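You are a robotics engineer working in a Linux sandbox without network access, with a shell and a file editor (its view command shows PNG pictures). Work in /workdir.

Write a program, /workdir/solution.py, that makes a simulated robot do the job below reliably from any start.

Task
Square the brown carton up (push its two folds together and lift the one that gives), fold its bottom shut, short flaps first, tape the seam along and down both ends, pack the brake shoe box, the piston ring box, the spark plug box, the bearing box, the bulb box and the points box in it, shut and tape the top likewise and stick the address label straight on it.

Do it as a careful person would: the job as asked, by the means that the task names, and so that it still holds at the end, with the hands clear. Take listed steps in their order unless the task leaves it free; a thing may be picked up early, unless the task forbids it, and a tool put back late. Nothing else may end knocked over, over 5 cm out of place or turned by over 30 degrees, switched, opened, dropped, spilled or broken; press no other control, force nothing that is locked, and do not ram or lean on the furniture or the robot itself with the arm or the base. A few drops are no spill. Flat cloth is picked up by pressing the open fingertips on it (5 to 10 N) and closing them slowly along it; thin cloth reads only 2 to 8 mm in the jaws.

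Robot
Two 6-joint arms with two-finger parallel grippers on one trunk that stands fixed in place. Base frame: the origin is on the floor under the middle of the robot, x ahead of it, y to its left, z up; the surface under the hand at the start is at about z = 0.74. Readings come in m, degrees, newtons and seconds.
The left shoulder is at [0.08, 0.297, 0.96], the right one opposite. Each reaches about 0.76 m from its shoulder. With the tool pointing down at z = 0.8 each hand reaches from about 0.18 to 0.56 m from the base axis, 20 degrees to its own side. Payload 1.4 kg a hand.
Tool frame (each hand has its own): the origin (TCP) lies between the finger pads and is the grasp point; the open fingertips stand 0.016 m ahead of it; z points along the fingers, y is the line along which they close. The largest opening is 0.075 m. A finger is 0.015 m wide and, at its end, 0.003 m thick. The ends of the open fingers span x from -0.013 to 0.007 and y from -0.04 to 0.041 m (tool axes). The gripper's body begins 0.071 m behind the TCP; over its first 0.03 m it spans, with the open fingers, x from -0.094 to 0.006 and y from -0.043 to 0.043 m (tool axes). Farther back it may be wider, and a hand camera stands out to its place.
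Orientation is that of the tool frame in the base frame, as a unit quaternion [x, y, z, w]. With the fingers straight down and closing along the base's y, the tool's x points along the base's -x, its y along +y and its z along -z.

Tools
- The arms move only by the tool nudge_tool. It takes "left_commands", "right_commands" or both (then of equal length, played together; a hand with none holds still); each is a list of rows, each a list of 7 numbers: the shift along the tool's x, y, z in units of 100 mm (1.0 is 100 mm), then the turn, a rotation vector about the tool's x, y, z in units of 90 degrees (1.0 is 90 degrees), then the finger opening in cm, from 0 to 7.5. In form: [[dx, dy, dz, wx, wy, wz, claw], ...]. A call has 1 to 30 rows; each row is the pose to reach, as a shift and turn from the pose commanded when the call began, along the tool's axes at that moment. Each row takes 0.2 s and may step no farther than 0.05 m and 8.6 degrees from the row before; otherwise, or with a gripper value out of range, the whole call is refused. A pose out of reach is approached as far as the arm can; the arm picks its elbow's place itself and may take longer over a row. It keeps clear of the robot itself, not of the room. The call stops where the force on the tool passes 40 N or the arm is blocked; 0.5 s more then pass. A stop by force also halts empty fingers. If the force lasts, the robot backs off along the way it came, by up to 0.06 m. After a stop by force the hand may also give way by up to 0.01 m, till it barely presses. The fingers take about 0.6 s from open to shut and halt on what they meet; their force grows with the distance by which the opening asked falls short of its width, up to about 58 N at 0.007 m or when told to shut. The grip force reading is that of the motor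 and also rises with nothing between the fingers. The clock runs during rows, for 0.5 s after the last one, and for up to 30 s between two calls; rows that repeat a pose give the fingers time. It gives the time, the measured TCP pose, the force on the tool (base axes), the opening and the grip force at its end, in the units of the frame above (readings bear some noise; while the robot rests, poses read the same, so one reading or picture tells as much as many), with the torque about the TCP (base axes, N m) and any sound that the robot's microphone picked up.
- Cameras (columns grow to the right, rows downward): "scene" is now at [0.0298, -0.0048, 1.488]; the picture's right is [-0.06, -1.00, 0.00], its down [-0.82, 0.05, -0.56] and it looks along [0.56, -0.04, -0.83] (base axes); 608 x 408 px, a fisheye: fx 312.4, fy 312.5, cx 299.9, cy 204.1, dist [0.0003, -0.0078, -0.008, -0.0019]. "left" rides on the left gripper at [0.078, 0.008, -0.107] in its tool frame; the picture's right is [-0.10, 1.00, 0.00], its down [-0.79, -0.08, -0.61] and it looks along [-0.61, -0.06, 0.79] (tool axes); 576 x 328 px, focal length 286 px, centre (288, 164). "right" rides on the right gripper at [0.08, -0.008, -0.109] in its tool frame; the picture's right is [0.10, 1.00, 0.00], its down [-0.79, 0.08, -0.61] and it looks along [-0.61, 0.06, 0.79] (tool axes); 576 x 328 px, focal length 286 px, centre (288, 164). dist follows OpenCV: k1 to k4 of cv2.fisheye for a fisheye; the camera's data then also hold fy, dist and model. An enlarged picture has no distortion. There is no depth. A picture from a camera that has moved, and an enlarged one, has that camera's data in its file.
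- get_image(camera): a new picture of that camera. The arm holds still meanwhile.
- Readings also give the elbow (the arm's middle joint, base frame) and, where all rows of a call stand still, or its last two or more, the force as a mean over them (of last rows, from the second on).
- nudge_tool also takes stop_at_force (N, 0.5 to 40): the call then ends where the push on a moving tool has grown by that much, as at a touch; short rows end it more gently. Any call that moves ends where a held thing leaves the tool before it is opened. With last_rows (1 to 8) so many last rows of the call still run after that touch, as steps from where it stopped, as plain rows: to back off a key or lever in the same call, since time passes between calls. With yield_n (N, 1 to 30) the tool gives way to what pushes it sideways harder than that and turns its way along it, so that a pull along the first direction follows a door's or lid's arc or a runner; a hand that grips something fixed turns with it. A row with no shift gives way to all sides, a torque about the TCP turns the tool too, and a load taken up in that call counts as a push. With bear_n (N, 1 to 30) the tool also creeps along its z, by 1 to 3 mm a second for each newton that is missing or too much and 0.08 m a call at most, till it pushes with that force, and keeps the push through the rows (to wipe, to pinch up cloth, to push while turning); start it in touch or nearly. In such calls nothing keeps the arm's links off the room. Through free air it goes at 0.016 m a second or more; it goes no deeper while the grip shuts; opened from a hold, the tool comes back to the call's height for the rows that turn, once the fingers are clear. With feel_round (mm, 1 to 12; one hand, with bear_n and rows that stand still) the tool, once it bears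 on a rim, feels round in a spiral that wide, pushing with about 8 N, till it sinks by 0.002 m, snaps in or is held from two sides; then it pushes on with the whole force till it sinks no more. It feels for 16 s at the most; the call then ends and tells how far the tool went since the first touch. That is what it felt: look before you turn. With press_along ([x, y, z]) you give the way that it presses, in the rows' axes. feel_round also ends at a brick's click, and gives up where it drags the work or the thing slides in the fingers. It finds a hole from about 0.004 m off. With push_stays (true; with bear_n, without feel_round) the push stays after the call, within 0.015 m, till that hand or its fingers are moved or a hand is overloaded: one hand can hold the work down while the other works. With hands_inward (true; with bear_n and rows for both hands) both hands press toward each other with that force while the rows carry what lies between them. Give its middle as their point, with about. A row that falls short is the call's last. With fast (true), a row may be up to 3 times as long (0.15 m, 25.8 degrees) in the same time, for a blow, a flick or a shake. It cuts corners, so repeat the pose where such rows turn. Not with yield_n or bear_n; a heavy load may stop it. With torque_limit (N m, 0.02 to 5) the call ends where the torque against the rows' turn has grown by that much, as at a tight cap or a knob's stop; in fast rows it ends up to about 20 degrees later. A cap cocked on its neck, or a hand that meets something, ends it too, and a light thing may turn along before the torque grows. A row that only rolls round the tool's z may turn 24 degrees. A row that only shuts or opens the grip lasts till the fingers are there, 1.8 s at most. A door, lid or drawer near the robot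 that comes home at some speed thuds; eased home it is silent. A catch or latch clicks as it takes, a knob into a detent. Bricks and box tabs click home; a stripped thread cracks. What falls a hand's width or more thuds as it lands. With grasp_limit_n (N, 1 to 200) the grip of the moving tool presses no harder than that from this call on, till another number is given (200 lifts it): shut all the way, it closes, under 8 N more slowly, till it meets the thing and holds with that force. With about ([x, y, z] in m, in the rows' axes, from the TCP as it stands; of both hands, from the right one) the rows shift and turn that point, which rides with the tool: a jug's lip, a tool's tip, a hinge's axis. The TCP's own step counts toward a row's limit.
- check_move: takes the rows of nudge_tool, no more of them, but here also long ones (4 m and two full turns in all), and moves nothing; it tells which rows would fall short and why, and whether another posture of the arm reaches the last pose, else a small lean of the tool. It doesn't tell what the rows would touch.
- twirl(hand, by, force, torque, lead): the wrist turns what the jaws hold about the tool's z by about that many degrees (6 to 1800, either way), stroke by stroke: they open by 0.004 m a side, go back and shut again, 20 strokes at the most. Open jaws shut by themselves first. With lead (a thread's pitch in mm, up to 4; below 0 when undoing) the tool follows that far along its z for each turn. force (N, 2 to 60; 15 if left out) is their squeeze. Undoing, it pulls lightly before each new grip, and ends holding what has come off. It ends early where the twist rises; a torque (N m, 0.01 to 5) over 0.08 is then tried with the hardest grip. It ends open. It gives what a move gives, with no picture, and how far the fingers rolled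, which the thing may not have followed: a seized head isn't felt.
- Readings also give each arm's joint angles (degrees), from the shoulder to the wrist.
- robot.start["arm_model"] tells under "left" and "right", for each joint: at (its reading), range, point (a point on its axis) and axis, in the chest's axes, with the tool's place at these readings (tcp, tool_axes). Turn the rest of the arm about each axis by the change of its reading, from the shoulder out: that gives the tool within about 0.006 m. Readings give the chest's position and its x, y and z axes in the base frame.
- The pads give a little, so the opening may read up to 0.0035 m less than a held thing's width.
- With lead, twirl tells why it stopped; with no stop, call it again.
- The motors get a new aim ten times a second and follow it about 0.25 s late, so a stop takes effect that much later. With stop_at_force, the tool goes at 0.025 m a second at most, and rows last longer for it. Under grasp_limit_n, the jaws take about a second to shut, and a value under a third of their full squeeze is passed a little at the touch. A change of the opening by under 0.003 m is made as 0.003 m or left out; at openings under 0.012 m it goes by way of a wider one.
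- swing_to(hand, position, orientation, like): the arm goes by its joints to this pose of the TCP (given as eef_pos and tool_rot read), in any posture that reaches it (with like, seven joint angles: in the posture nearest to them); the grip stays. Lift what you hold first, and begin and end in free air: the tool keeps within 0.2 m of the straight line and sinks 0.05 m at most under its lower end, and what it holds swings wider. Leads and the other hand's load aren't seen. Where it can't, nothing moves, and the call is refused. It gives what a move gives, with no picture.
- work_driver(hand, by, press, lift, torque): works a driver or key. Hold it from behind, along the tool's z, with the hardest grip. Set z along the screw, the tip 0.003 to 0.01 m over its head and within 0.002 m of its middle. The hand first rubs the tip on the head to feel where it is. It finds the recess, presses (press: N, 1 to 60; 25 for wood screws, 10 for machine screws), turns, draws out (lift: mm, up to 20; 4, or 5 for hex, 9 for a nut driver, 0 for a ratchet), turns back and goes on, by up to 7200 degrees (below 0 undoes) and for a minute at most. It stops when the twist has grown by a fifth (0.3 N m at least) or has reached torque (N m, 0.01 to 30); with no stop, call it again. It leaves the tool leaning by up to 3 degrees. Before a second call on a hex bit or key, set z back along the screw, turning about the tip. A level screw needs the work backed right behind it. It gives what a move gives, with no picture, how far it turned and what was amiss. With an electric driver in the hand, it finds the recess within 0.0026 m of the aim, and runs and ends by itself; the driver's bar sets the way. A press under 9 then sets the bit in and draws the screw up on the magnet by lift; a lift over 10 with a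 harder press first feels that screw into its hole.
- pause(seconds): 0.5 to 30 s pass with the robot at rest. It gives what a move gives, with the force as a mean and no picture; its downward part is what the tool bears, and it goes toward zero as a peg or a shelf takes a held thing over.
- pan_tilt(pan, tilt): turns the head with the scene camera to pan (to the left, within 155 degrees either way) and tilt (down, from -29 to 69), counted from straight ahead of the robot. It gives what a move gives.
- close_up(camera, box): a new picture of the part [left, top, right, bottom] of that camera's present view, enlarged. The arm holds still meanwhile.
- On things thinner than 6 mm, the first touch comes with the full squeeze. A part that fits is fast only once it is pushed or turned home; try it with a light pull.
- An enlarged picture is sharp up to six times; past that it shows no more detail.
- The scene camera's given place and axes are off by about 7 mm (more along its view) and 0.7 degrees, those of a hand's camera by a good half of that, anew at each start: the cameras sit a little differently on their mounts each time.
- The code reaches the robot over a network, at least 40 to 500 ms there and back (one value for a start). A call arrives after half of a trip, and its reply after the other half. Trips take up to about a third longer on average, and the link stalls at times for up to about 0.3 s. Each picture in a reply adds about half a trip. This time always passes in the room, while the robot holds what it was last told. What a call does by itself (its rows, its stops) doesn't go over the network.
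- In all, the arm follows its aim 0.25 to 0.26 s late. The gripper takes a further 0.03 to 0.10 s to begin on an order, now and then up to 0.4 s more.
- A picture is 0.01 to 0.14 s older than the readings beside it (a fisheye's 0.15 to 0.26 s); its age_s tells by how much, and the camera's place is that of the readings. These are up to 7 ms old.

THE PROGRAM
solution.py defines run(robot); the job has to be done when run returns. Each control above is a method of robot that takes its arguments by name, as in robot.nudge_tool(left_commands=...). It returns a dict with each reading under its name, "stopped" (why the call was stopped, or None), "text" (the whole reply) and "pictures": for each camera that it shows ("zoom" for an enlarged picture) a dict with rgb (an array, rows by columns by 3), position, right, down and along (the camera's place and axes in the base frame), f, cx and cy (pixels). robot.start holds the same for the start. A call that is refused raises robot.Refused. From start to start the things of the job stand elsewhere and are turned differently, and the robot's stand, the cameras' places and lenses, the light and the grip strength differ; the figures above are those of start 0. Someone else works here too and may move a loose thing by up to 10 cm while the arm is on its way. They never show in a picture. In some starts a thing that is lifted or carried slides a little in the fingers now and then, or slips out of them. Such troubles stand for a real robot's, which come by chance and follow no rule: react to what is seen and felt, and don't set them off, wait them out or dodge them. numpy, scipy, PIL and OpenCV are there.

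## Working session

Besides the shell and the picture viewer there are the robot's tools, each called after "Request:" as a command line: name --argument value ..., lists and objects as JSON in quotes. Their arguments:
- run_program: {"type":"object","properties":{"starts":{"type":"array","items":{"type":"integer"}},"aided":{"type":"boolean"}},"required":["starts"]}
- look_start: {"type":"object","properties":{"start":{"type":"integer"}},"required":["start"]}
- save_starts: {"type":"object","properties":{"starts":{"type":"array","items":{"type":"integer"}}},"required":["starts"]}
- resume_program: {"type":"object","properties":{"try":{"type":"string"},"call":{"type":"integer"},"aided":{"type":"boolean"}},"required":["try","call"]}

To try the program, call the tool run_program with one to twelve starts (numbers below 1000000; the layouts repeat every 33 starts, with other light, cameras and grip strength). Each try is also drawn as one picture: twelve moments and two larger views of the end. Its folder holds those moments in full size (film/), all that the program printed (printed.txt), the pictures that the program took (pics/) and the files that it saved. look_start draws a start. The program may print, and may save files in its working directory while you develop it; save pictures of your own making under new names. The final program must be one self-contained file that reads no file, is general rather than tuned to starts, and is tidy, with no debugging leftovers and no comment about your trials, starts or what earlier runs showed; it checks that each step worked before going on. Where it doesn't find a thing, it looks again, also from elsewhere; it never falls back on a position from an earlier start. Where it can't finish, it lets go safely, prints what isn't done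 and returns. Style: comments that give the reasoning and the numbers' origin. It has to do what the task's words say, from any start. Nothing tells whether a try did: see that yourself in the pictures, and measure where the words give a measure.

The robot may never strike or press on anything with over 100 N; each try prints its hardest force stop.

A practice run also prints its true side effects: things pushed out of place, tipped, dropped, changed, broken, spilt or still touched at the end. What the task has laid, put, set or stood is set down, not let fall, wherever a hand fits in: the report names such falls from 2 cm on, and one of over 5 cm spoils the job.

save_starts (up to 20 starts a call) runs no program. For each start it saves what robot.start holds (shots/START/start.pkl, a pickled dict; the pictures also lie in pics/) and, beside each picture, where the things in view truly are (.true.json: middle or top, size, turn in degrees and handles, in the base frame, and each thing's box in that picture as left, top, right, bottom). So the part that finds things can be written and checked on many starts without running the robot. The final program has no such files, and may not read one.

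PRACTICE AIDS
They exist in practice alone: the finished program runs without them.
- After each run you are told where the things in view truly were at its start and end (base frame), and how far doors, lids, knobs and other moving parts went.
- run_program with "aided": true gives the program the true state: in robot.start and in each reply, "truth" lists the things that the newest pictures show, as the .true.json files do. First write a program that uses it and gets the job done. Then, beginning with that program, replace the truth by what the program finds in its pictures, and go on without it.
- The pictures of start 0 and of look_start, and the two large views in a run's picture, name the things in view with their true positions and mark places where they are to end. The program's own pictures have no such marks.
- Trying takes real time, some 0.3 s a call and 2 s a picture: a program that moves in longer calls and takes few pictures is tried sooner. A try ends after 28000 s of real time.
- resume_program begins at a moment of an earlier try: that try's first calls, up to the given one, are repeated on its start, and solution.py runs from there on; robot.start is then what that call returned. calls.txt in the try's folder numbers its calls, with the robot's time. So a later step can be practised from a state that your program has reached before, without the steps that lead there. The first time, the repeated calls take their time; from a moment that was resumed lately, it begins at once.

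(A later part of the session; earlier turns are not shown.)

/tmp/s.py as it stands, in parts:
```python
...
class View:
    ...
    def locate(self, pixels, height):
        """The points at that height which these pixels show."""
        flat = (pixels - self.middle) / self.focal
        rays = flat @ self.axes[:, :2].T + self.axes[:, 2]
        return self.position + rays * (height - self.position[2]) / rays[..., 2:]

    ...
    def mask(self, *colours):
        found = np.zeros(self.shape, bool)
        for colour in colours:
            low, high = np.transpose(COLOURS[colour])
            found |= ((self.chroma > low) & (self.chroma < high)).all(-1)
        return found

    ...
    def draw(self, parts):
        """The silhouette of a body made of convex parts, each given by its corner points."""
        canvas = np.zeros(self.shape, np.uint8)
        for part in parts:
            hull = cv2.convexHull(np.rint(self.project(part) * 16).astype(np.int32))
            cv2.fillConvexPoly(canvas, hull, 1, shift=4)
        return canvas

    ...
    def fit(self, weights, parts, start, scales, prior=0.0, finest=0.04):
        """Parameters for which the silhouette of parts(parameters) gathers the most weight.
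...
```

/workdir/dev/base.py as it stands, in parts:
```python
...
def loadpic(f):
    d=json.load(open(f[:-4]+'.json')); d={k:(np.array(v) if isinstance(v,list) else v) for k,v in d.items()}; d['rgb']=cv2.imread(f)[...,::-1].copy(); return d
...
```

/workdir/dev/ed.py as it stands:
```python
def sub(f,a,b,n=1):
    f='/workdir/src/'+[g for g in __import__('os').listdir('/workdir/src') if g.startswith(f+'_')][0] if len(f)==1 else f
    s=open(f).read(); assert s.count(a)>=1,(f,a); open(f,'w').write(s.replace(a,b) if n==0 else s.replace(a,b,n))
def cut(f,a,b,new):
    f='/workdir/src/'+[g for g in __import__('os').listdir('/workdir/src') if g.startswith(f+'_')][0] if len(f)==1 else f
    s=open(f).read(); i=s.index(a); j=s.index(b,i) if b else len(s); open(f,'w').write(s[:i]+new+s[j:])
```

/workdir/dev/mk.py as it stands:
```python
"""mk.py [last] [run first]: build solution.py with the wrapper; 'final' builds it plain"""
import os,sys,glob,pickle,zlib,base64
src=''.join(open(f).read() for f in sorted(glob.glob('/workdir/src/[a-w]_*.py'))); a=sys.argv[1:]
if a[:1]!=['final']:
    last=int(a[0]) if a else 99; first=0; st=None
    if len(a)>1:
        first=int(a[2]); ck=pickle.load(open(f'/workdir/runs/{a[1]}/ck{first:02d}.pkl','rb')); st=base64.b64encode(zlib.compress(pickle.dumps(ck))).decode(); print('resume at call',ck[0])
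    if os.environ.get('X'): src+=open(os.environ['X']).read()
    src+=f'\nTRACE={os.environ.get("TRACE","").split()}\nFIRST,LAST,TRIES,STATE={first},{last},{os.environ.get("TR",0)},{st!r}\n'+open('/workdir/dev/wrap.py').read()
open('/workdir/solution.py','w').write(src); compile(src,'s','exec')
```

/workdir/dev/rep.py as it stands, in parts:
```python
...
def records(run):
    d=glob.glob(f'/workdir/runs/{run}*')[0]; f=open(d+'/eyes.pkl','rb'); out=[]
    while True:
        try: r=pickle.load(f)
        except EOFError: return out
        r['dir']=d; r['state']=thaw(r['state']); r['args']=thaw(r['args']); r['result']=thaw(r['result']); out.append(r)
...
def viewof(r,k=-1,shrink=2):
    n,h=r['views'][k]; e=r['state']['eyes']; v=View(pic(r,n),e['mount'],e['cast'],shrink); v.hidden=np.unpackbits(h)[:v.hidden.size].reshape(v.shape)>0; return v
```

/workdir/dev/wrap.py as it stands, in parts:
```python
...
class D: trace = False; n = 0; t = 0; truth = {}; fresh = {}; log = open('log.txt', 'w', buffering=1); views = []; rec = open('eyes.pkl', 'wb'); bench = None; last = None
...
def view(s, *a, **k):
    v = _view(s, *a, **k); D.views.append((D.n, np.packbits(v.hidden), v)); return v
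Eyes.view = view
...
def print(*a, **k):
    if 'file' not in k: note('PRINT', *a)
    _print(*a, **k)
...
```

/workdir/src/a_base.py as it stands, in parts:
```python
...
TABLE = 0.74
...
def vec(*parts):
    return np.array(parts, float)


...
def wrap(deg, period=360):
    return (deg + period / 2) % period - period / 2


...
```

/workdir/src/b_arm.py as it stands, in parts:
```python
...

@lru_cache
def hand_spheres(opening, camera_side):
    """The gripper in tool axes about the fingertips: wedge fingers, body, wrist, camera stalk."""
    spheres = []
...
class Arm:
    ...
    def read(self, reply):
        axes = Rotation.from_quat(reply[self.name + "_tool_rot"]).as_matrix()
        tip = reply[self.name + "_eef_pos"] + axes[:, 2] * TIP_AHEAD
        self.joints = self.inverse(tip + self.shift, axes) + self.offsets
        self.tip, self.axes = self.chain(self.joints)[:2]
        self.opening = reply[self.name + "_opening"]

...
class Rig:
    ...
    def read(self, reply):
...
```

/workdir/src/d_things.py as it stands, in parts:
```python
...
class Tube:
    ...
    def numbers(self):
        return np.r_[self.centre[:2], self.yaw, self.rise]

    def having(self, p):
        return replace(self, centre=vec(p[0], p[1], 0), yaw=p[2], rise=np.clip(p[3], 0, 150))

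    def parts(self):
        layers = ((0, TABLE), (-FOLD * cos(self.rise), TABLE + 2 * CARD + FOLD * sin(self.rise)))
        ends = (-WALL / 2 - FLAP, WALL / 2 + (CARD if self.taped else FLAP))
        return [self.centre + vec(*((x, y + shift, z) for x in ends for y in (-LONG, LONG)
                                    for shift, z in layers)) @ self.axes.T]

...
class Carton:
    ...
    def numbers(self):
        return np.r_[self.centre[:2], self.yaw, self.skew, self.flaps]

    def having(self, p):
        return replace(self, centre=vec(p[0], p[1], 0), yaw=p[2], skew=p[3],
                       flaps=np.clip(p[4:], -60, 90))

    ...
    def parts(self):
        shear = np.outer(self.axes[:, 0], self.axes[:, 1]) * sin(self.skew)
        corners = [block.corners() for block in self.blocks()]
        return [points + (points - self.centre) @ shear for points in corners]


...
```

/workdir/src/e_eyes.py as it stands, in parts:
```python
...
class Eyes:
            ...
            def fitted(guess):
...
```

```bash
cd /workdir; cat src/c_view.py; grep -n "def carton" -A62 src/e_eyes.py
```

```text
# --------------------------------------------------------------------------------------- pictures

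# Colours are told apart by log(R/G) and log(G/B), which shade and exposure leave alone. These are
# the ranges (low, high) of the two, measured with the carton's colour balanced to CARD_COLOUR.
CARD_COLOUR = vec(0.2, 0.36)
COLOURS = {
    "card": ((0.12, 0.28), (0.28, 0.46)),
    "wood": ((0.1, 0.27), (0.1, 0.28)),
    "grey": ((-0.12, 0.1), (-0.11, 0.17)),
    "blue": ((-3, -0.03), (-3, -0.14)),
    "green": ((-3, -0.14), (0.04, 3)),
    "red": ((0.36, 4), (-0.3, 0.25)),
    "orange": ((0.28, 1.2), (0.27, 4)),
    "yellow": ((-0.1, 0.28), (0.48, 4)),
}


class View:
    """An enlarged picture (a pinhole view), with the camera's mounting error taken out."""

    def __init__(self, picture, mount, cast, shrink=2):
        rgb = cv2.resize(picture["rgb"], None, fx=1 / shrink, fy=1 / shrink,
                         interpolation=cv2.INTER_AREA)
        logs = np.log(cv2.GaussianBlur(rgb.astype(np.float32), (0, 0), 0.7) + 4)
        self.chroma = logs[..., :2] - logs[..., 1:] - cast
        self.light = logs.mean(-1)
        self.shape = self.light.shape
        self.focal = picture["f"] / shrink
        self.middle = vec(picture["cx"], picture["cy"]) / shrink - 0.5
        self.hidden = np.zeros(self.shape, bool)
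        self.picture = picture
        self.remount(mount)

    def remount(self, mount):
        """mount: the camera's shift (3 numbers) and turn (3 more) from where it is said to be."""
        given = np.column_stack([self.picture[axis] for axis in ("right", "down", "along")])
        self.position = self.picture["position"] + given @ mount[:3]
        self.axes = given @ turned(mount[3:])

    def project(self, points):
        d = (points - self.position) @ self.axes
        return self.middle + self.focal * d[..., :2] / np.maximum(d[..., 2:], 0.05)

    def locate(self, pixels, height):
        """The points at that height which these pixels show."""
        flat = (pixels - self.middle) / self.focal
        rays = flat @ self.axes[:, :2].T + self.axes[:, 2]
        return self.position + rays * (height - self.position[2]) / rays[..., 2:]

    def scale(self, points):
        """Pixels per metre at these points."""
        return self.focal / np.maximum((points - self.position) @ self.axes[:, 2], 0.05)

    def brush(self, point, size):
        return np.ones((round(size * self.scale(point)) | 1,) * 2, np.uint8)

    def mask(self, *colours):
        found = np.zeros(self.shape, bool)
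        for colour in colours:
            low, high = np.transpose(COLOURS[colour])
            found |= ((self.chroma > low) & (self.chroma < high)).all(-1)
        return found

    def table_light(self):
        wood = self.light[self.mask("wood")]
        return np.median(wood if len(wood) else self.light)

    def draw(self, parts):
        """The silhouette of a body made of convex parts, each given by its corner points."""
        canvas = np.zeros(self.shape, np.uint8)
        for part in parts:
            hull = cv2.convexHull(np.rint(self.project(part) * 16).astype(np.int32))
            cv2.fillConvexPoly(canvas, hull, 1, shift=4)
        return canvas

    def cover(self, spheres, margin):
        """The pixels that these spheres, grown by a margin, may hide."""
        canvas = np.zeros(self.shape, np.uint8)
        radii = (spheres[:, 3] + margin) * self.scale(spheres[:, :3])
        for pixel, radius in zip(self.project(spheres[:, :3]), radii):
            cv2.circle(canvas, np.rint(pixel).astype(int).tolist(), int(radius), 1, -1)
        return canvas > 0

    def sample(self, image, points):
        """The values of a map of this view at a grid of points."""
        return cv2.remap(image.astype(np.float32), self.project(points).astype(np.float32), None,
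                         cv2.INTER_NEAREST)

    def patches(self, mask, least, most=np.inf):
        """The pixels of each patch of a mask whose area on the table is within these bounds."""
        _, labels = cv2.connectedComponents(mask.astype(np.uint8))
        patches = [np.argwhere(labels == k)[:, ::-1]
                   for k in np.flatnonzero(np.bincount(labels.ravel()) > 30) if k]
        return [patch for patch in patches
                if least < len(patch) / self.scale(self.locate(patch.mean(0), TABLE))**2 < most]

    def fit(self, weights, parts, start, scales, prior=0.0, finest=0.04):
        """Parameters for which the silhouette of parts(parameters) gathers the most weight.

        A pattern search that tries each parameter alone and in pairs, so as not to stall on a
        ridge. With prior, straying from the start costs that share of the area per scale squared.
        """
        weights = weights.astype(np.float32)
        start, scales = np.asarray(start, float), np.asarray(scales, float)
        cost = np.asarray(prior) * self.draw(parts(start)).sum()

        def score(p):
            canvas = self.draw(parts(p))
            gathered = cv2.mean(weights, canvas)[0] * cv2.countNonZero(canvas)
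            return gathered - (cost * ((p - start) / scales)**2).sum()

        single = np.eye(len(start))
        pairs = [a + sign * b for i, a in enumerate(single[:3]) for b in single[i + 1:]
                 for sign in (-1, 1)]
        best, value, size = start, score(start), 1.0
        while size > finest:
            before = value
            for direction, sign in product([*single, *pairs], (-1, 1)):
                while (tried := score(trial := best + sign * size * direction * scales)) > value:
                    best, value = trial, tried
            size *= 1 if value > before + 0.002 * abs(before) else 0.5
        return best, value


112:    def carton(self, guesses, others=()):
113-        """The carton, as whichever of the guesses explains the picture best once fitted to it."""
114-        for size in (0.56, 0.9):
115-            view = self.view(guesses[0].blocks()[0].centre + 0.02 * Z, size)
116-            view.hidden |= (view.draw(others) > 0) | view.mask("orange")  # tape is orange
117-            card = view.mask("card") & ~view.hidden
118-            weights = np.where(view.hidden, 0, 2.0 * card - 1)
119-            patches = view.patches(card, 0.0035)
120-            if not patches:
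121-                continue
122-
123-            def fitted(guess):
124-                prior = np.r_[0, 0, 0, 2e-4, [3e-4] * 4][:len(guess.scales)]
125-                p, score = view.fit(weights, lambda p: guess.having(p).parts(), guess.numbers(),
126-                                    guess.scales, prior)
127-                shape = view.draw(guess.having(p).parts())
128-                area = sum(len(patch) for patch in patches
129-                           if len(patch) > 0.2 * shape.sum()
130-                           or shape[patch[:, 1], patch[:, 0]].mean() > 0.3)
131-                return score / max(area, (weights * shape).clip(0).sum(), 1), guess.having(p)
132-
133-            found = [fitted(guess) for guess in guesses]
134-            if max(f[0] for f in found) < 0.95:  # it has moved: start where the colour now is
135-                for guess, turn in product(guesses, (0, -30, 30)):
136-                    pixels = np.argwhere(view.draw(guess.parts()))[:, ::-1].mean(0)
137-                    now, before = view.locate(vec(np.vstack(patches).mean(0), pixels), TABLE + 0.08)
138-                    found.append(fitted(replace(guess, centre=guess.centre + now - before,
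139-                                                yaw=guess.yaw + turn)))
140-            quality, best = max(found, key=lambda f: f[0])
141-            if quality > 0.9:
142-                return best
143-        return None
144-
145-    def fit_box(self, view, name, guess):
146-        """A box fitted near a guess, and how well it stands out from the table around it."""
147-        colour = BOXES[name][0]
148-        foreign = view.mask("wood", "card", *(c for c in BRIGHT_COLOURS if c != colour))
149-        if colour == "orange":  # glare on its top gives it the carton's colour
150-            foreign &= ~(view.mask("card") & (view.light > view.table_light() + 0.1))
151-        foreign = cv2.morphologyEx(foreign.astype(np.uint8), cv2.MORPH_OPEN,
152-                                   view.brush(guess.centre, 0.004))  # print is not table
153-        weights = (1.0 - 2 * foreign) * ~view.hidden
154-        p, _ = view.fit(weights, lambda p: [lying(p, p[2], guess.half).corners()],
155-                        np.r_[guess.centre[:2], yaw_of(guess)], (0.006, 0.006, 10), prior=1e-4)
156-        box = lying(p, p[2], guess.half)
157-        inside = (view.draw([box.corners()]) > 0) & ~view.hidden
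158-        around = (view.draw([replace(box, half=box.half + 0.006).corners()]) > 0) & ~inside
159-        around &= ~view.hidden
160-        if not inside.any() or not around.any() or view.mask(colour)[inside].mean() < 0.12:
161-            return 0, box
162-        return weights[inside].mean() - weights[around].clip(0).mean(), box
163-
164-    def box_in(self, view, name):
165-        """The best of the patches that have a box's colour, fitted."""
166-        colour, size = BOXES[name]
167-        found = [(0, None)]
168-        for patch in view.patches(view.mask(colour) & ~view.hidden, 0.0003, most=0.012):
169-            points = view.locate(patch, TABLE + 0.7 * size[2])
170-            middle = points.mean(0)
171-            if (-0.01 < middle[0] - self.edge < 0.55 and middle[1] < self.wall + STATION
172-                    and self.card.gap(np.r_[middle, 0]) > 0):
173-                found += [self.fit_box(view, name, lying(middle, long_way(points) + turn, size / 2))
174-                          for turn in (0, 45, 90)]
```

```bash
cd /workdir/runs/071_start0; python - <<'E'
import cv2,numpy as np
a=cv2.imread('pics/430_zoom.png'); b=cv2.resize(cv2.imread('o382_carton.jpg'),(608,608)); c=cv2.resize(cv2.imread('o333_carton.jpg'),(608,608))
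cv2.imwrite('/workdir/v/m.png',cv2.resize(np.hstack([a,b,c]),None,fx=.75,fy=.75))
E
```

```text
(no output)
```

View /workdir/v/m.png

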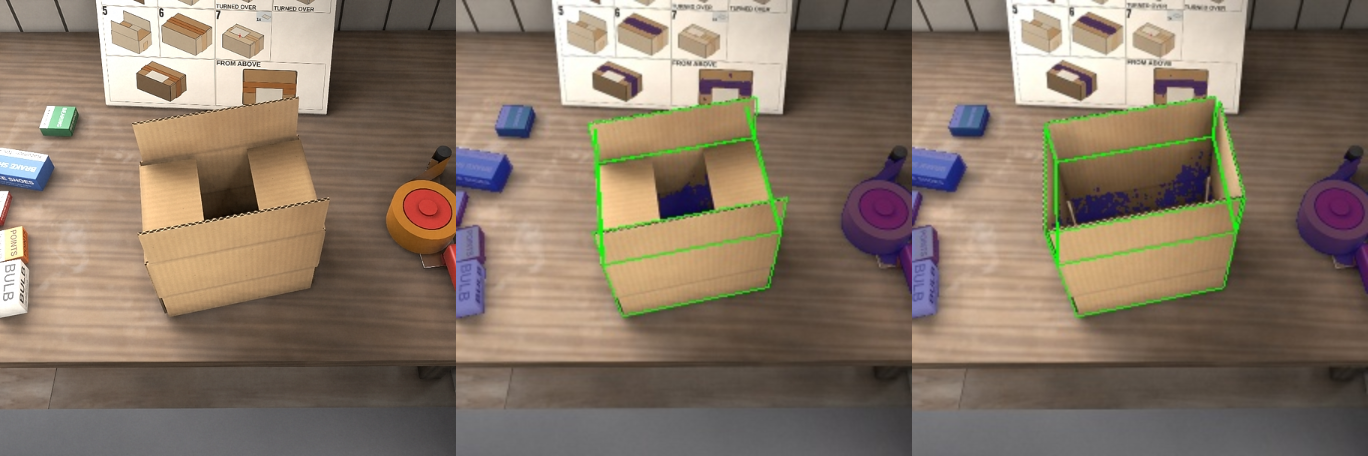

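```bash
cd /workdir/dev; cat rep.py; sed -n 1,111p ../src/e_eyes.py; sed -n 174,400p ../src/e_eyes.py
```

```text
"""replay of recorded vision calls"""
exec(open('/workdir/dev/base.py').read())
def thaw(o):
    if isinstance(o, tuple) and o[0] == '@': return globals()[o[1]](**thaw(o[2]))
    if isinstance(o, dict): return {k: thaw(v) for k, v in o.items()}
    if isinstance(o, list): return [thaw(v) for v in o]
    return o
def records(run):
    d=glob.glob(f'/workdir/runs/{run}*')[0]; f=open(d+'/eyes.pkl','rb'); out=[]
    while True:
        try: r=pickle.load(f)
        except EOFError: return out
        r['dir']=d; r['state']=thaw(r['state']); r['args']=thaw(r['args']); r['result']=thaw(r['result']); out.append(r)
def pic(r,n): return loadpic(glob.glob(r['dir']+'/pics/%03d_*zoom*.png'%n)[0])
def viewof(r,k=-1,shrink=2):
    n,h=r['views'][k]; e=r['state']['eyes']; v=View(pic(r,n),e['mount'],e['cast'],shrink); v.hidden=np.unpackbits(h)[:v.hidden.size].reshape(v.shape)>0; return v
# ------------------------------------------------------------------------------------------ sight

HEAD_TILT = 55  # from here the whole table is in view
STATION = 1.1  # this job has so much of the table, from the wall; beyond lie another job's parts
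BRIGHT_COLOURS = ("blue", "green", "red", "orange", "yellow")
# The last 0.04 of the shut fingers in tool axes: a wedge, measured in enlarged pictures.
FINGERS = vec(*((x, side * y, z) for z, back, y in ((0, -0.0047, 0.0013), (-0.04, -0.0363, 0.0085))
                for x in (back, 0.007) for side in (-1, 1)))


def long_way(points):
    """The bearing, within 90 degrees of straight ahead, along which the points spread most."""
    return wrap(bearing(np.linalg.eigh(np.cov(points[:, :2].T))[1][:, 1]), 180)


class Eyes:
    """Finds things with the head camera."""

    def __init__(self, rig):
        self.rig = rig
        self.mount, self.cast = np.zeros(6), np.zeros(2)
        self.pan = self.head = self.edge = self.wall = self.card = None

    def turn(self, pan):
        if pan != self.pan:
            self.rig.read(self.rig.robot.pan_tilt(pan=pan, tilt=HEAD_TILT))
            self.pan = pan
            self.head = self.rig.robot.get_image(camera="scene")["pictures"]["scene"]

    def seek(self, what, find, *args):
        """What find(*args) finds, if need be with the head turned to either side."""
        for pan in (0, 20, -20):
            self.turn(pan)
            if found := find(*args):
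                self.turn(0)
                return found
        self.turn(0)
        raise Trouble(f"{what} is not to be seen")

    def view(self, point, size, shrink=2):
        """An enlarged picture of that size around a point, knowing what the arms hide in it."""
        head = self.head
        ray = point - head["position"]
        aside = vec(ray @ head["right"], ray @ head["down"])
        angle = np.arctan2(norm(aside), ray @ head["along"])  # a fisheye's radius grows with it
        radius = min(size / 2 * head["f"] / norm(ray), 200)
        limits = head["rgb"].shape[1::-1]
        pixel = np.clip(vec(head["cx"], head["cy"]) + head["f"] * angle * unit(aside),
                        radius, vec(*limits) - radius)
        box = np.r_[pixel - radius, pixel + radius].astype(int).tolist()
        reply = self.rig.read(self.rig.robot.close_up(camera="scene", box=box))
        view = View(reply["pictures"]["zoom"], self.mount, self.cast, shrink)
        for arm in self.rig.arms:
            body = view.cover(arm.spheres(arm.joints, arm.opening), 0.025)
            view.hidden |= body & ~view.mask("card", "wood", *BRIGHT_COLOURS)
        return view

    def balance(self):
        """Take the camera's colour cast from the carton, the largest patch of its colour."""
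        view = self.view(vec(0.45, 0, TABLE), 0.8)
        for _ in range(3):
            patches = view.patches(view.mask("card") & (view.light > view.table_light()), 0.002)
            if not patches:
                return False
            columns, rows = max(patches, key=len).T
            cast = np.median(view.chroma[rows, columns], 0) - CARD_COLOUR
            self.cast = self.cast + cast
            view.chroma -= cast
        return True

    def room(self):
        """Find the table's near edge, its right end (a wall) and the standing instruction card."""
        view = self.view(vec(0.45, -0.15, TABLE), 1.0, shrink=1)
        xs, ys = np.arange(0.12, 0.9, 0.002), np.arange(-0.7, 0.4, 0.004)
        points = grid(xs, ys, [TABLE]).T.reshape(len(xs), len(ys), 3)
        light, wood, grey = (view.sample(image, points) for image in
                             (view.light, view.mask("wood"), view.mask("grey")))
        # The floor is wooden too, but the table's edge shows as a step in brightness all along.
        counted = (wood[4:] > 0) & (abs(ys) < 0.4)
        step = np.ma.median(np.ma.array(light[4:] - light[:-4], mask=~counted), 1).filled(0)
        step[(xs[4:] > 0.42) | (counted.sum(1) < 50)] = 0
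        self.edge = edge = xs[np.flatnonzero(step > 0.6 * step.max()).max()]
        front = (xs > edge + 0.01) & (xs < edge + 0.09)
        self.wall = ys[np.flatnonzero(wood[front].mean(0) > 0.6).min()]
        # The card is the only grey thing on the table that is over 0.2 wide.
        grey[xs < edge + 0.3] = grey[xs > edge + 0.58] = grey[:, ys < self.wall + 0.2] = 0
        wide = cv2.morphologyEx(grey, cv2.MORPH_CLOSE, np.ones((5, 9)))
        wide = cv2.morphologyEx(wide, cv2.MORPH_OPEN, np.ones((3, 51)), borderValue=0)
        rows, columns = np.nonzero(wide)
        if not len(rows):
            return False
        foot = columns[rows < rows.min() + 12]
        ends = ys[foot.min()], ys[foot.max()]
        self.card = lying((xs[rows.min()] + 0.1, np.mean(ends)), 0, vec(0.1, np.ptp(ends) / 2, 0.17))
        return True

    def fingertip(self, arm):
        """The shut fingertips against the table or the carton: a view and their pixel, or None."""
        view = self.view(arm.tip, 0.13, shrink=1)
        grey = np.clip((0.2 - view.chroma.sum(-1)) / 0.1, -1, 1)  # wood has 0.35, the fingers 0
        shift, wedge = np.zeros(2), FINGERS @ arm.axes.T

        def tip(p):
            return arm.tip + view.axes[:, :2] @ p

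        for radius in (0.035, 0.022, 0.022):
            weights = grey * view.cover(np.r_[tip(shift), 0][None], radius)
            shift, score = view.fit(weights, lambda p: [tip(p) + wedge], shift, (0.004, 0.004))
        seen = weights.clip(0).sum()
        return (view, view.project(tip(shift))) if score > 0.9 * seen > 0 else None

                          for turn in (0, 45, 90)]
        return max(found, key=lambda f: f[0])

    def beside(self, carton, point, size):
        """A view in which the carton counts as hiding what is behind it."""
        view = self.view(point, size)
        view.hidden |= view.mask("card") & (cv2.dilate(view.draw(carton.parts()), None) > 0)
        return view

    def box(self, name, guess, carton):
        """A box on the table near where it was, or None."""
        quality, box = self.fit_box(self.beside(carton, guess.centre, 0.22), name, guess)
        if quality < 0.75:
            quality, box = self.box_in(self.beside(carton, guess.centre, 0.42), name)
            if quality > 0.6:
                quality, box = self.fit_box(self.beside(carton, box.centre, 0.22), name, box)
        return box if quality > 0.6 else None

    def boxes(self, names, carton):
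        """Those of the named boxes that lie anywhere on the table."""
        views = [self.beside(carton, vec(0.5, y, TABLE), 0.6) for y in (0.38, 0.05)]
        found = {}
        for name in names:
            quality, box = max((self.box_in(view, name) for view in views), key=lambda f: f[0])
            if quality > 0.55 and (box := self.box(name, box, carton)):
                found[name] = box
        return found

    def gun(self, near):
        """The gun lying on the table. Its roll is the widest patch of red and orange."""
        view = self.view(near, 0.56)
        colour = view.mask("red", "orange")
        depth = cv2.distanceTransform(cv2.dilate(colour.astype(np.uint8), np.ones((3, 3))),
                                      cv2.DIST_L2, 3)
        roll = view.locate(vec(*np.unravel_index(depth.argmax(), depth.shape)[::-1]), Gun.HEIGHT)
        weights = np.where(view.hidden, 0, 2.0 * colour - 1)

        def posed(p):
            return Gun(vec(p[0], p[1], Gun.HEIGHT) - rot(Z, p[2]) @ Gun.ROLL, rot(Z, p[2]))

        yaw = max(range(-180, 180, 5),
                  key=lambda a: (weights * view.draw(posed((*roll[:2], a)).parts())).sum())
        p, score = view.fit(weights, lambda p: posed(p).parts(), (*roll[:2], yaw), (0.005, 0.005, 3))
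        area = view.draw(posed(p).parts())
        return posed(p) if score > max(0.8 * area[~view.hidden].sum(), 0.25 * area.sum()) else None

    def held_gun(self, arm, held):
        """The gun in the hand, in tool axes: it may sit otherwise than it was gripped."""
        def posed(p):
            axes = held.axes @ turned(vec(0, p[2], p[3]))
            return Gun(held.at(Gun.GRIP + vec(p[0], 0, p[1])) - axes @ Gun.GRIP, axes)

        def parts(p):
            return [arm.tip + part @ arm.axes.T for part in posed(p).parts()]

        view = self.view(parts(np.zeros(4))[1].mean(0) + 0.02 * Z, 0.34)
        weights = np.where(view.hidden, 0, 2.0 * view.mask("red", "orange") - 1)
        p, score = view.fit(weights, parts, np.zeros(4), (0.005, 0.005, 3, 2),
                            prior=(1e-3, 2e-3, 1e-3, 2e-3))
        return posed(p) if score > 0.5 * view.draw(parts(p)).sum() else None

    def clutter(self, known):
        """Blocks round whatever else lies on the left part of the table."""
        view = self.view(vec(0.45, 0.45, TABLE), 0.8)
        own = cv2.dilate(view.draw([part for thing in known for part in thing.parts()]),
                         view.brush(vec(0.45, 0.45, TABLE), 0.025))
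        xs, ys = np.arange(self.edge + 0.02, self.edge + 0.45, 0.004), np.arange(0.3, 0.75, 0.004)
        points = grid(xs, ys, [TABLE]).T.reshape(len(xs), len(ys), 3)
        other = view.sample(~(view.mask("wood") | view.hidden | (own > 0)), points).astype(np.uint8)
        other = cv2.dilate(cv2.erode(other, np.ones((2, 2))), np.ones((5, 5)))
        count, labels = cv2.connectedComponents(other)
        ends = [(points[labels == k].min(0), points[labels == k].max(0)) for k in range(1, count)
                if (labels == k).sum() > 60]
        return [lying((low + high) / 2, 0, (high - low) / 2 + 0.025 * Z) for low, high in ends]

    def label(self, near, height, size=0.3):
        """The label lying level at a height: a patch of its size, brighter than the carton."""
        view = self.view(vec(near[0], near[1], height), size)
        found = [(0, None)]
        for level in (0.5, 0.7, 0.9):  # log brightness above the table; the paper has 0.9 to 1.2
            white = view.mask("grey") & (view.light > view.table_light() + level)
            white = cv2.morphologyEx(white.astype(np.uint8), cv2.MORPH_CLOSE,
                                     view.brush(near, 0.008)) > 0  # wider than the print
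            for patch in view.patches(white, 0.004, most=0.014):
                points = view.locate(patch, height)

                def posed(p):
                    return Block(vec(p[0], p[1], height), rot(Z, p[2]), LABEL_HALF)

                p, score = view.fit(2.0 * white - 1, lambda p: [posed(p).corners()],
                                    (*points.mean(0)[:2], long_way(points)), (0.003, 0.003, 3))
                found.append((score / max(len(patch), view.draw([posed(p).corners()]).sum()),
                              posed(p)))
        quality, label = max(found, key=lambda f: f[0])
        return label if quality > 0.75 else None
```

```bash
cd /workdir/dev; cat > v1.py <<'E'
exec(open('rep.py').read())
R=records(sys.argv[1])
for r in R:
    if r['name']!='carton': continue
    g=r['result']; n,h=r['views'][-1]; e=r['state']['eyes']
    f=sorted(glob.glob(r['dir']+'/pics/*zoom*.png'))
    k=[x for x in R].index(r); off=0
    print(r['n'],n,[os.path.basename(x) for x in f])
    break
E
python v1.py 071; cat ../runs/071_start0/calls.txt | tail -5
```

```text
333 333 ['378_zoom.png', '381_zoom.png', '391_zoom.png', '430_zoom.png']
378 565.0 s get_image
379 566.4 s nudge_tool
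380 566.5 s get_image
381 570.0 s nudge_tool
382 570.0 s close_up
```

```bash
cd /workdir/dev; python - <<'E'
from ed import *
sub('/workdir/dev/wrap.py',"D.views.append((D.n, np.packbits(v.hidden), v))","D.views.append((int(v.picture['rgb'].sum()), np.packbits(v.hidden), v))")
sub('/workdir/dev/rep.py',"def pic(r,n): return loadpic(glob.glob(r['dir']+'/pics/%03d_*zoom*.png'%n)[0])","""@lru_cache
def sums(d): return {int(cv2.imread(f).sum()):f for f in glob.glob(d+'/pics/*zoom*.png')}
def pic(r,n): return loadpic(sums(r['dir'])[n] if n>1e5 else sorted(glob.glob(r['dir']+'/pics/*zoom*.png'))[-1])""")
E
cat > v1.py <<'E'
exec(open('rep.py').read())
r=records('071')[-1]; view=viewof(r); guesses,others=r['args']
view.hidden |= (view.draw(others) > 0) | view.mask("orange")
card = view.mask("card") & ~view.hidden; weights = np.where(view.hidden, 0, 2.0 * card - 1)
for guess in guesses:
    prior = np.r_[0, 0, 0, 2e-4, [3e-4] * 4]
    p, score = view.fit(weights, lambda p: guess.having(p).parts(), guess.numbers(), guess.scales, prior)
    print(p,score,card.sum())
cv2.imwrite('/workdir/v/m.png',cv2.resize(np.hstack([card*255,view.hidden*255]).astype('u1'),None,fx=1.5,fy=1.5))
E
python v1.py
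```

```text
[ 0.406  0.032 11.75  -1.875 -3.75  90.     1.25  90.   ] 13770.45926875 15102
[ 0.406  0.032 11.5   -2.25  -3.75   7.5    1.25  13.75 ] 13788.647182812498 15102
```

```bash
cd /workdir/dev; python - <<'E'
from ed import *
cut('e','            def fitted(guess):','    def fit_box','''            def fitted(guess, rank):
                prior = np.r_[0, 0, 0, 2e-4, [3e-4] * 4][:len(guess.scales)]
                p, score = view.fit(weights, lambda p: guess.having(p).parts(), guess.numbers(),
                                    guess.scales, prior)
                shape = view.draw(guess.having(p).parts())
                area = sum(len(patch) for patch in patches
                           if len(patch) > 0.2 * shape.sum()
                           or shape[patch[:, 1], patch[:, 0]].mean() > 0.3)
                quality = score / max(area, (weights * shape).clip(0).sum(), 1)
                return quality - 0.008 * rank, guess.having(p)  # a near tie goes to the likelier

            found = [fitted(guess, rank) for rank, guess in enumerate(guesses)]
            if max(f[0] for f in found) < 0.95:  # it has moved: start where the colour now is
                for (rank, guess), turn in product(enumerate(guesses), (0, -30, 30)):
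                    pixels = np.argwhere(view.draw(guess.parts()))[:, ::-1].mean(0)
                    now, before = view.locate(vec(np.vstack(patches).mean(0), pixels), TABLE + 0.08)
                    found.append(fitted(replace(guess, centre=guess.centre + now - before,
                                                yaw=guess.yaw + turn), rank))
            quality, best = max(found, key=lambda f: f[0])
            if quality > 0.9:
                return best
        return None

''')
E
cat ../src/i_tape.py ../src/j_label.py; TR=1 TRACE="break_long_flaps" python mk.py 6 069_start0 4
```

```text
# ------------------------------------------------------------------------------------------- tape

GUN_TILTS, TAPING_TILT = np.arange(0, 41, 5), 15  # of the fingers on the handle


def gun_grasps(gun, reverse, tilts):
    """Fingertip points and tool axes on the handle, from above.

    The gun lies pointing away from the robot, and can only be taken with the hand's body towards
    the roller. To tape, the wrist needs the reverse grasp; so the gun is parked crosswise, where
    both are in reach, and taken anew. With the body over the roll, the hand has to keep back.
    """
    axes = rot(Y, -np.asarray(tilts, float)) @ DOWN @ rot(Z, 180 * reverse)
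    along = [-0.046 if reverse else np.interp(tilt, (0, 25), (-0.066, -0.048)) for tilt in tilts]
    return gun.origin + grid(along, [-0.016], [-0.021]).T @ gun.axes.T, gun.axes @ axes


def gun_ease(bench, gun, reverse, things):
    tilts = [TAPING_TILT] if reverse else GUN_TILTS
    return bench.ease_from_above(bench.right, *gun_grasps(gun, reverse, tilts), things, 0.06)


def parking_room(bench, gun, things):
    """How far a lying gun keeps from the things, the turning carton and the table's edge."""
    spheres = gun.points()
    return min(min(thing.gap(spheres).min() for thing in things),
               (norm(spheres[:, :2] - bench.spot[:2]) - spheres[:, 3]).min() - 0.14,
               gun.centre[0] - bench.eyes.edge - 0.04)


def parking_place(bench):
    """A place for the gun, out of the carton's way, where both grasps are in reach."""
    things = bench.things(bench.items[GUN], bench.carton)
    here, options = gun_ease(bench, bench.items[GUN], False, things), []
    for x, y, yaw in grid(np.arange(bench.eyes.edge + 0.02, bench.eyes.edge + 0.22, 0.015),
                          np.arange(-0.4, -0.12, 0.015), range(-110, -39, 5)).T:
        gun = Gun(vec(x, y, Gun.HEIGHT), rot(Z, yaw))
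        if (room := parking_room(bench, gun, things)) > 0:
            ease = min(np.minimum(here, gun_ease(bench, gun, False, things)).max(),
                       gun_ease(bench, gun, True, things)[0])
            options.append((min(ease, 1.3) + min(room / 0.03, 1.3) + min(ease, room / 0.02, 1), gun))
    if not options:
        raise Trouble("there is no room to park the tape gun")
    return max(options, key=lambda option: option[0])[1]


def take_gun(bench, reverse, tilt):
    arm, gun = bench.right, bench.items[GUN]
    (tip,), (axes,) = gun_grasps(gun, reverse, [tilt])
    bench.descend(arm, GUN, Goal(tip, axes, 0.06))
    gripped = (gun.at(Gun.GRIP) - arm.tip) @ axes * (1, 0, 1)  # the jaws centre the handle
    held = Gun(gripped - axes.T @ gun.axes @ Gun.GRIP, axes.T @ gun.axes)
    bench.lift(arm, Load(GUN, held, gun, Gun.HANDLE, Gun.WEIGHT, held.at(Gun.ROLLER)), 200)


def move_gun(bench, place):
    """Carry the gun to a place, with the hand's body over the roll."""
    gun = bench.items[GUN]
    ease = np.minimum(*(gun_ease(bench, at, False, bench.things(gun)) for at in (gun, place)))
    take_gun(bench, False, GUN_TILTS[np.argmax(np.minimum(ease, 1) - 0.005 * abs(GUN_TILTS - 20))])
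    bench.gun_home = bench.gun_home or gun
    bench.put_down(bench.right, place)
    bench.rest()
    if shifted(place, bench.see(GUN), 0.025, 12, 360):
        raise Trouble("the tape gun is not where it was put")


def lay_tape(bench):
    """Run the tape up the far end wall, along the seam and down the near one, and cut it."""
    rig, left, right = bench.rig, bench.left, bench.right
    carton = bench.see_carton()
    across, ahead = carton.axes[:, 0], carton.axes[:, 1]
    reach = Gun.ROLLER_RADIUS + CARD / 2  # from the fold lines to the roller's axle

    def gun_goal(along, above, lean):
        """The gun stands on its roller, with the handle leaning forwards."""
        axes = carton.axes @ rot(X, -lean) @ np.column_stack([-Z, -Y, -X])
        return right.holding(Gun(carton.at(0, along, above) - axes @ Gun.ROLLER, axes))

    def roll(along, above, lean, forward=0, down=0, step=0.006, hold=0):
        """Move the roller, pushing so; gives where along and how far above the top it has got."""
        goal = replace(gun_goal(along, above, lean), push=forward * ahead - down * Z)
        rig.move({right: goal}, step=step, turn=3, hold=hold)
        right.correct([across] + [ahead] * (not forward) + [Z] * (not down), gain=0.5)
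        return ((right.contact() - carton.at(0, 0, 0)) @ carton.axes)[1:]

    def straddle(along, above, jaws, force=0):
        return Goal(carton.at(0, along, 0.003 + above), carton.axes @ tilted(-90, 42, 0), jaws,
                    -force * Z)

    def steady(out, above, force=0):
        axes = rot(Z, carton.yaw - SEAM_YAW) @ tilted(-85, 49, -118)
        return Goal(carton.at(0.052 + out, 0.03, 0.003 + above), axes, 0, -force * Z)

    bench.go({right: gun_goal(-LONG - 0.07, -0.03, 0)})
    rig.settle(right)
    bench.check_hold(right)
    held = bench.eyes.seek("the tape gun", bench.eyes.held_gun, right, right.load.thing)
    right.load = replace(right.load, thing=held, contact=held.at(Gun.ROLLER))
    # The open left hand straddles the seam and presses both long flaps shut.
    bench.approach({left: straddle(0.06, 0.08, WIDE)})
    rig.move({left: [straddle(0.06, 0.05, WIDE), straddle(0.06, 0, WIDE, 10)]}, step=0.008, hold=2)
    rig.move({left: straddle(0.06, 0, 0.035, 13)}, hold=5)
    carton = bench.carton = replace(carton, flaps=np.full(4, 90.0))

    rig.heard.clear()
    roll(-LONG - 0.035, -0.05, 0, step=0.015, hold=1)
    roll(-LONG - reach - 0.004, -0.05, 0)
    wall = roll(-LONG - reach, -0.05, 0, forward=5, hold=3)[0]
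    along, above = roll(wall, -0.015, 0, forward=4)
    for height in np.arange(-0.011, 0.035, 0.004):  # up in small steps until the wall gives out
        if along < wall + 0.006:
            along, above = roll(wall, height, 0, forward=3)
    along = roll(max(along, wall + 0.015), above, 0, forward=1, down=2)[0]
    roll(max(along, wall + 0.025), reach, 0, down=4)
    for along in (-0.07, -0.035, 0):
        roll(along, reach, np.interp(along, (-0.1, 0), (0, 5)), down=4)
    # The tape now holds the flaps; the left hand moves aside and holds the carton instead.
    rig.move({left: [straddle(0.06, 0, 0.035), straddle(0.11, 0.04, 0.035)]}, step=0.012)
    rig.move({left: straddle(0.11, 0.04, 0).moved(0.08 * across)})
    bench.go({left: steady(0.02, 0.04)})
    rig.move({left: [steady(0, 0), steady(0, 0, 16)]}, step=0.008)
    # The handle leans ever farther forwards, so that the roller can reach down the near wall.
    for along in np.arange(0.015, 0.091, 0.015):
        top = roll(along, reach, 5 + 450 * along, down=5.5)[1]
    # Pressed on the corner the roller would stick, so it goes round it free.
    for along, above in ((0.094, 0.002), (LONG + reach + 0.008, 0.002),
                         (LONG + reach + 0.008, -0.026), (LONG + reach + 0.003, -0.026)):
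        roll(along, top + above, 48)
    roll(LONG + reach, top - 0.026, 48, forward=-5.5, hold=1)
    for above in np.arange(0.036, 0.081, 0.011):
        roll(LONG + reach, top - above, 48, forward=-5.5, step=0.004)
    # Drawn away from the wall and raised, the gun brings its blade onto the tape.
    for away in np.arange(0.004, 0.13, 0.02):
        roll(LONG + reach + away, -0.06 + 0.3 * away, 48 - 300 * away)
    rig.move({left: [steady(0, 0.005), steady(0.06, 0.05)]}, step=0.012)
    roll(LONG + 0.1, 0.06, 10, step=0.02)
    bench.rest(left)


def tape(bench):
    slide(bench, replace(bench.carton, centre=bench.spot, yaw=SEAM_YAW))
    gun = bench.see(GUN)
    if not bench.gun_home or gun_ease(bench, gun, True, bench.things(gun))[0] < 0.3:
        move_gun(bench, parking_place(bench))
    take_gun(bench, True, TAPING_TILT)
    lay_tape(bench)
    bench.put_down(bench.right, bench.right.load.source)
    bench.rest()
    if bench.see_carton().flaps.min() < 70:
        raise Trouble("the tape does not hold the flaps")


def return_gun(bench):
    if shifted(bench.gun_home, bench.see(GUN), 0.025, 12, 360):
        move_gun(bench, bench.gun_home)


# ------------------------------------------------------------------------------------------ label

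LABEL_INSET = 0.04  # from the label's middle to the fingertips, on its free end


def label_axes(yaw, swing):
    """Jaws above and below a level label, the fingers dipping by 30 degrees and swung aside."""
    return rot(Z, yaw) @ rot(Y, 30) @ rot(Z, swing) @ frame(X, Z)


def take_label(bench):
    """Pinch the end that overhangs the feeder and draw the label off. Gives the hand's swing."""
    rig, arm, eyes = bench.rig, bench.right, bench.eyes
    label = bench.label = eyes.seek("the label", eyes.label, bench.label.centre, LABEL_HEIGHT)
    inwards = label.axes[:, 0]
    tip = label.centre - LABEL_INSET * inwards
    things = bench.things(bench.feeder)
    swings = np.arange(-45, 11, 5.0)
    axes = label_axes(yaw_of(label), swings)
    ease = np.min([bench.ease(arm, tip + by, axes, things, 0.03) for by in
                   (0, -0.05 * inwards, 0.12 * Z - 0.1 * inwards)], 0)
    best = np.argmax(np.minimum(ease, 2) - 0.02 * abs(swings))
    grasp = Goal(tip, axes[best], 0.022)
    bench.go({arm: grasp.moved(0.06 * Z - 0.05 * inwards, jaws=0.03)})
    rig.move({arm: grasp.moved(-0.045 * inwards, jaws=0.03)}, step=0.015)
    rig.settle(arm)
    rig.move({arm: grasp}, step=0.008, hold=1)
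    arm.correct()
    rig.move({arm: grasp}, hold=1)
    rig.grip(arm, 0, 20)
    rig.move({arm: arm.aim.moved(0.12 * Z - 0.1 * inwards)}, step=0.008)
    hanging = Block(0.035 * Z, np.eye(3), vec(0.04, 0.025, 0.055))
    arm.load = Load(LABEL, hanging)
    return swings[best]


def stick_label(bench):
    """Lay the label on the top, its long side along the seam, and press it on."""
    rig, left, right = bench.rig, bench.left, bench.right
    slide(bench, replace(bench.carton, centre=bench.spot, yaw=LABEL_YAW))
    swing = take_label(bench)
    bench.rest(right)
    carton = bench.see_carton()

    def place(ahead, above):
        return carton.at(-0.028, -ahead, above)

    def lay(ahead, above, jaws=0):
        return Goal(place(ahead, above), label_axes(carton.yaw - 90, swing), jaws)

    def press(ahead, above, force=0):
        return Goal(place(ahead, above), tilted(-45, 45, -60), 0, -force * Z)

    bench.approach({right: lay(-0.025, 0.095)})
    # The free end droops and touches first; the hand comes down along the arc of the paper.
    rig.move({right: [lay(-0.025, 0.07), lay(-0.035, 0.05), lay(-0.045, 0.025), lay(-0.05, 0.01)]},
             step=0.008, hold=1)
    right.load = None
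    bench.go({left: press(0.035, 0.05)})
    rig.move({left: [press(0.035, 0.003), press(0.035, 0.003, 5)]}, step=0.01, hold=2)
    rig.grip(right, 0.01)
    rig.move({right: lay(-0.085, 0.014, 0.01)}, step=0.005)
    rig.move({right: lay(-0.15, 0.05, 0.01)}, step=0.012)
    bench.rest(right)
    # Wiping would drag the label along, so it is pressed on spot by spot.
    rig.move({left: [press(0.035, 0.003), press(0.035, 0.02)]}, step=0.01)
    for ahead in (0, -0.04):
        rig.move({left: [press(ahead, 0.02), press(ahead, 0.003), press(ahead, 0.003, 6)]},
                 step=0.01, hold=2)
        rig.move({left: [press(ahead, 0.003), press(ahead, 0.02)]}, step=0.01)
    rig.move({left: left.aim.moved(0.04 * Z)})
    bench.rest()
    label = bench.eyes.seek("the label", bench.eyes.label, place(0, 0), carton.top + CARD)
    if abs(wrap(yaw_of(label) - bench.see_carton().yaw, 90)) > 8:
        print("The label is not straight.")


resume at call 330
```

Request:
resume_program --try "069_start0" --call 330 --aided true

```text
start 0: the program ran to its end; ended at 680 s after 81 calls; force stops 0; side effects: none; picture: runs/072_start0/film.png
truly, at the start (base frame, m): brown carton middle [0.344, 0.078, 0.742], turned -83.0 degrees; brake shoe box middle [0.569, 0.407, 0.758], turned 79.0 degrees; brown carton inside top [0.299, 0.073, 0.818], turned -83.0 degrees; piston ring box middle [0.601, 0.225, 0.749], turned -52.0 degrees; spark plug box middle [0.479, 0.257, 0.753], turned 71.0 degrees; bearing box middle [0.683, 0.36, 0.751], turned 177.0 degrees; bulb box middle [0.35, 0.361, 0.759], turned -169.0 degrees; points box middle [0.346, 0.254, 0.752], turned 110.0 degrees; address label middle [0.535, -0.438, 0.815], turned -96.0 degrees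; brown carton back bottom flap middle [0.273, -0.081, 0.751], turned to 0.0 degrees (shut 90.0, open 0.0); brown carton back wall middle [0.361, -0.071, 0.751], turned to 178.0 degrees (shut 90.0, open 0.0); brown carton front bottom flap middle [0.255, 0.068, 0.742], turned to 0.0 degrees (shut 90.0, open 0.0); brown carton left bottom flap middle [0.255, 0.103, 0.748], turned to 0.0 degrees (shut 90.0, open 0.0); brown carton left wall middle [0.339, 0.113, 0.748], turned to 2.0 degrees (shut 90.0, open 0.0); brown carton back top flap middle [0.449, -0.06, 0.751], turned to 0.0 degrees (shut 90.0, open 0.0); brown carton left top flap middle [0.424, 0.123, 0.748], turned to 0.0 degrees (shut 90.0, open 0.0)
truly, at the end (base frame, m): brown carton middle [0.383, -0.046, 0.866], turned -24.0 degrees; brake shoe box middle [0.57, 0.41, 0.758], turned 79.0 degrees; brown carton inside top [0.414, 0.024, 0.911], turned -24.0 degrees; piston ring box middle [0.496, 0.437, 0.749], turned 0.0 degrees; spark plug box middle [0.407, 0.437, 0.753], turned 16.0 degrees; bearing box middle [0.683, 0.36, 0.751], turned 177.0 degrees; bulb box middle [0.35, 0.361, 0.759], turned -169.0 degrees; points box middle [0.422, 0.377, 0.752], turned -164.0 degrees; address label middle [0.535, -0.438, 0.815], turned -96.0 degrees; brown carton front bottom flap middle [0.395, -0.019, 0.941], turned to 51.3 degrees (shut 90.0, open 0.0); brown carton right bottom flap middle [0.485, -0.006, 0.91], turned to 95.4 degrees (shut 90.0, open 0.0); red tape gun middle [0.428, -0.282, 0.769], turned 6.0 degrees; label feeder middle [0.561, -0.441, 0.777], turned -96.0 degrees; brown carton back bottom flap middle [0.439, 0.065, 0.941], turned to 50.7 degrees (shut 90.0, open 0.0); brown carton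 back wall middle [0.451, 0.092, 0.866], turned to 92.5 degrees (shut 90.0, open 0.0); brown carton left bottom flap middle [0.349, 0.051, 0.914], turned to 89.3 degrees (shut 90.0, open 0.0)
truly, parts that move: brown carton back bottom flap turns from 90 (shut) to 0 (open) degrees: 0 at the start, -1.5 to 89.7 on the way, 50.7 at the end; brown carton back wall turns from 90 (shut) to 0 (open) degrees: 178 at the start, 92.4 to 178 on the way, 92.5 at the end; brown carton front bottom flap turns from 90 (shut) to 0 (open) degrees: 0 at the start, -1.5 to 90.3 on the way, 51.3 at the end; brown carton left bottom flap turns from 90 (shut) to 0 (open) degrees: 0 at the start, 0 to 151.6 on the way, 89.3 at the end; brown carton left wall turns from 90 (shut) to 0 (open) degrees: 2 at the start, 2 to 87.6 on the way, 87.5 at the end; brown carton back top flap turns from 90 (shut) to 0 (open) degrees: 0 at the start, 0 to 0.9 on the way, 0.7 at the end; brown carton left top flap turns from 90 (shut) to 0 (open) degrees: 0 at the start, 0 to 0.6 on the way, 0.6 at the end; brown carton right bottom flap turns from 90 (shut) to 0 (open) degrees: -0.1 at the start, -0.1 to 162 on the way, 95.4 at the end
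calls 411 t 679.7 real 210
```

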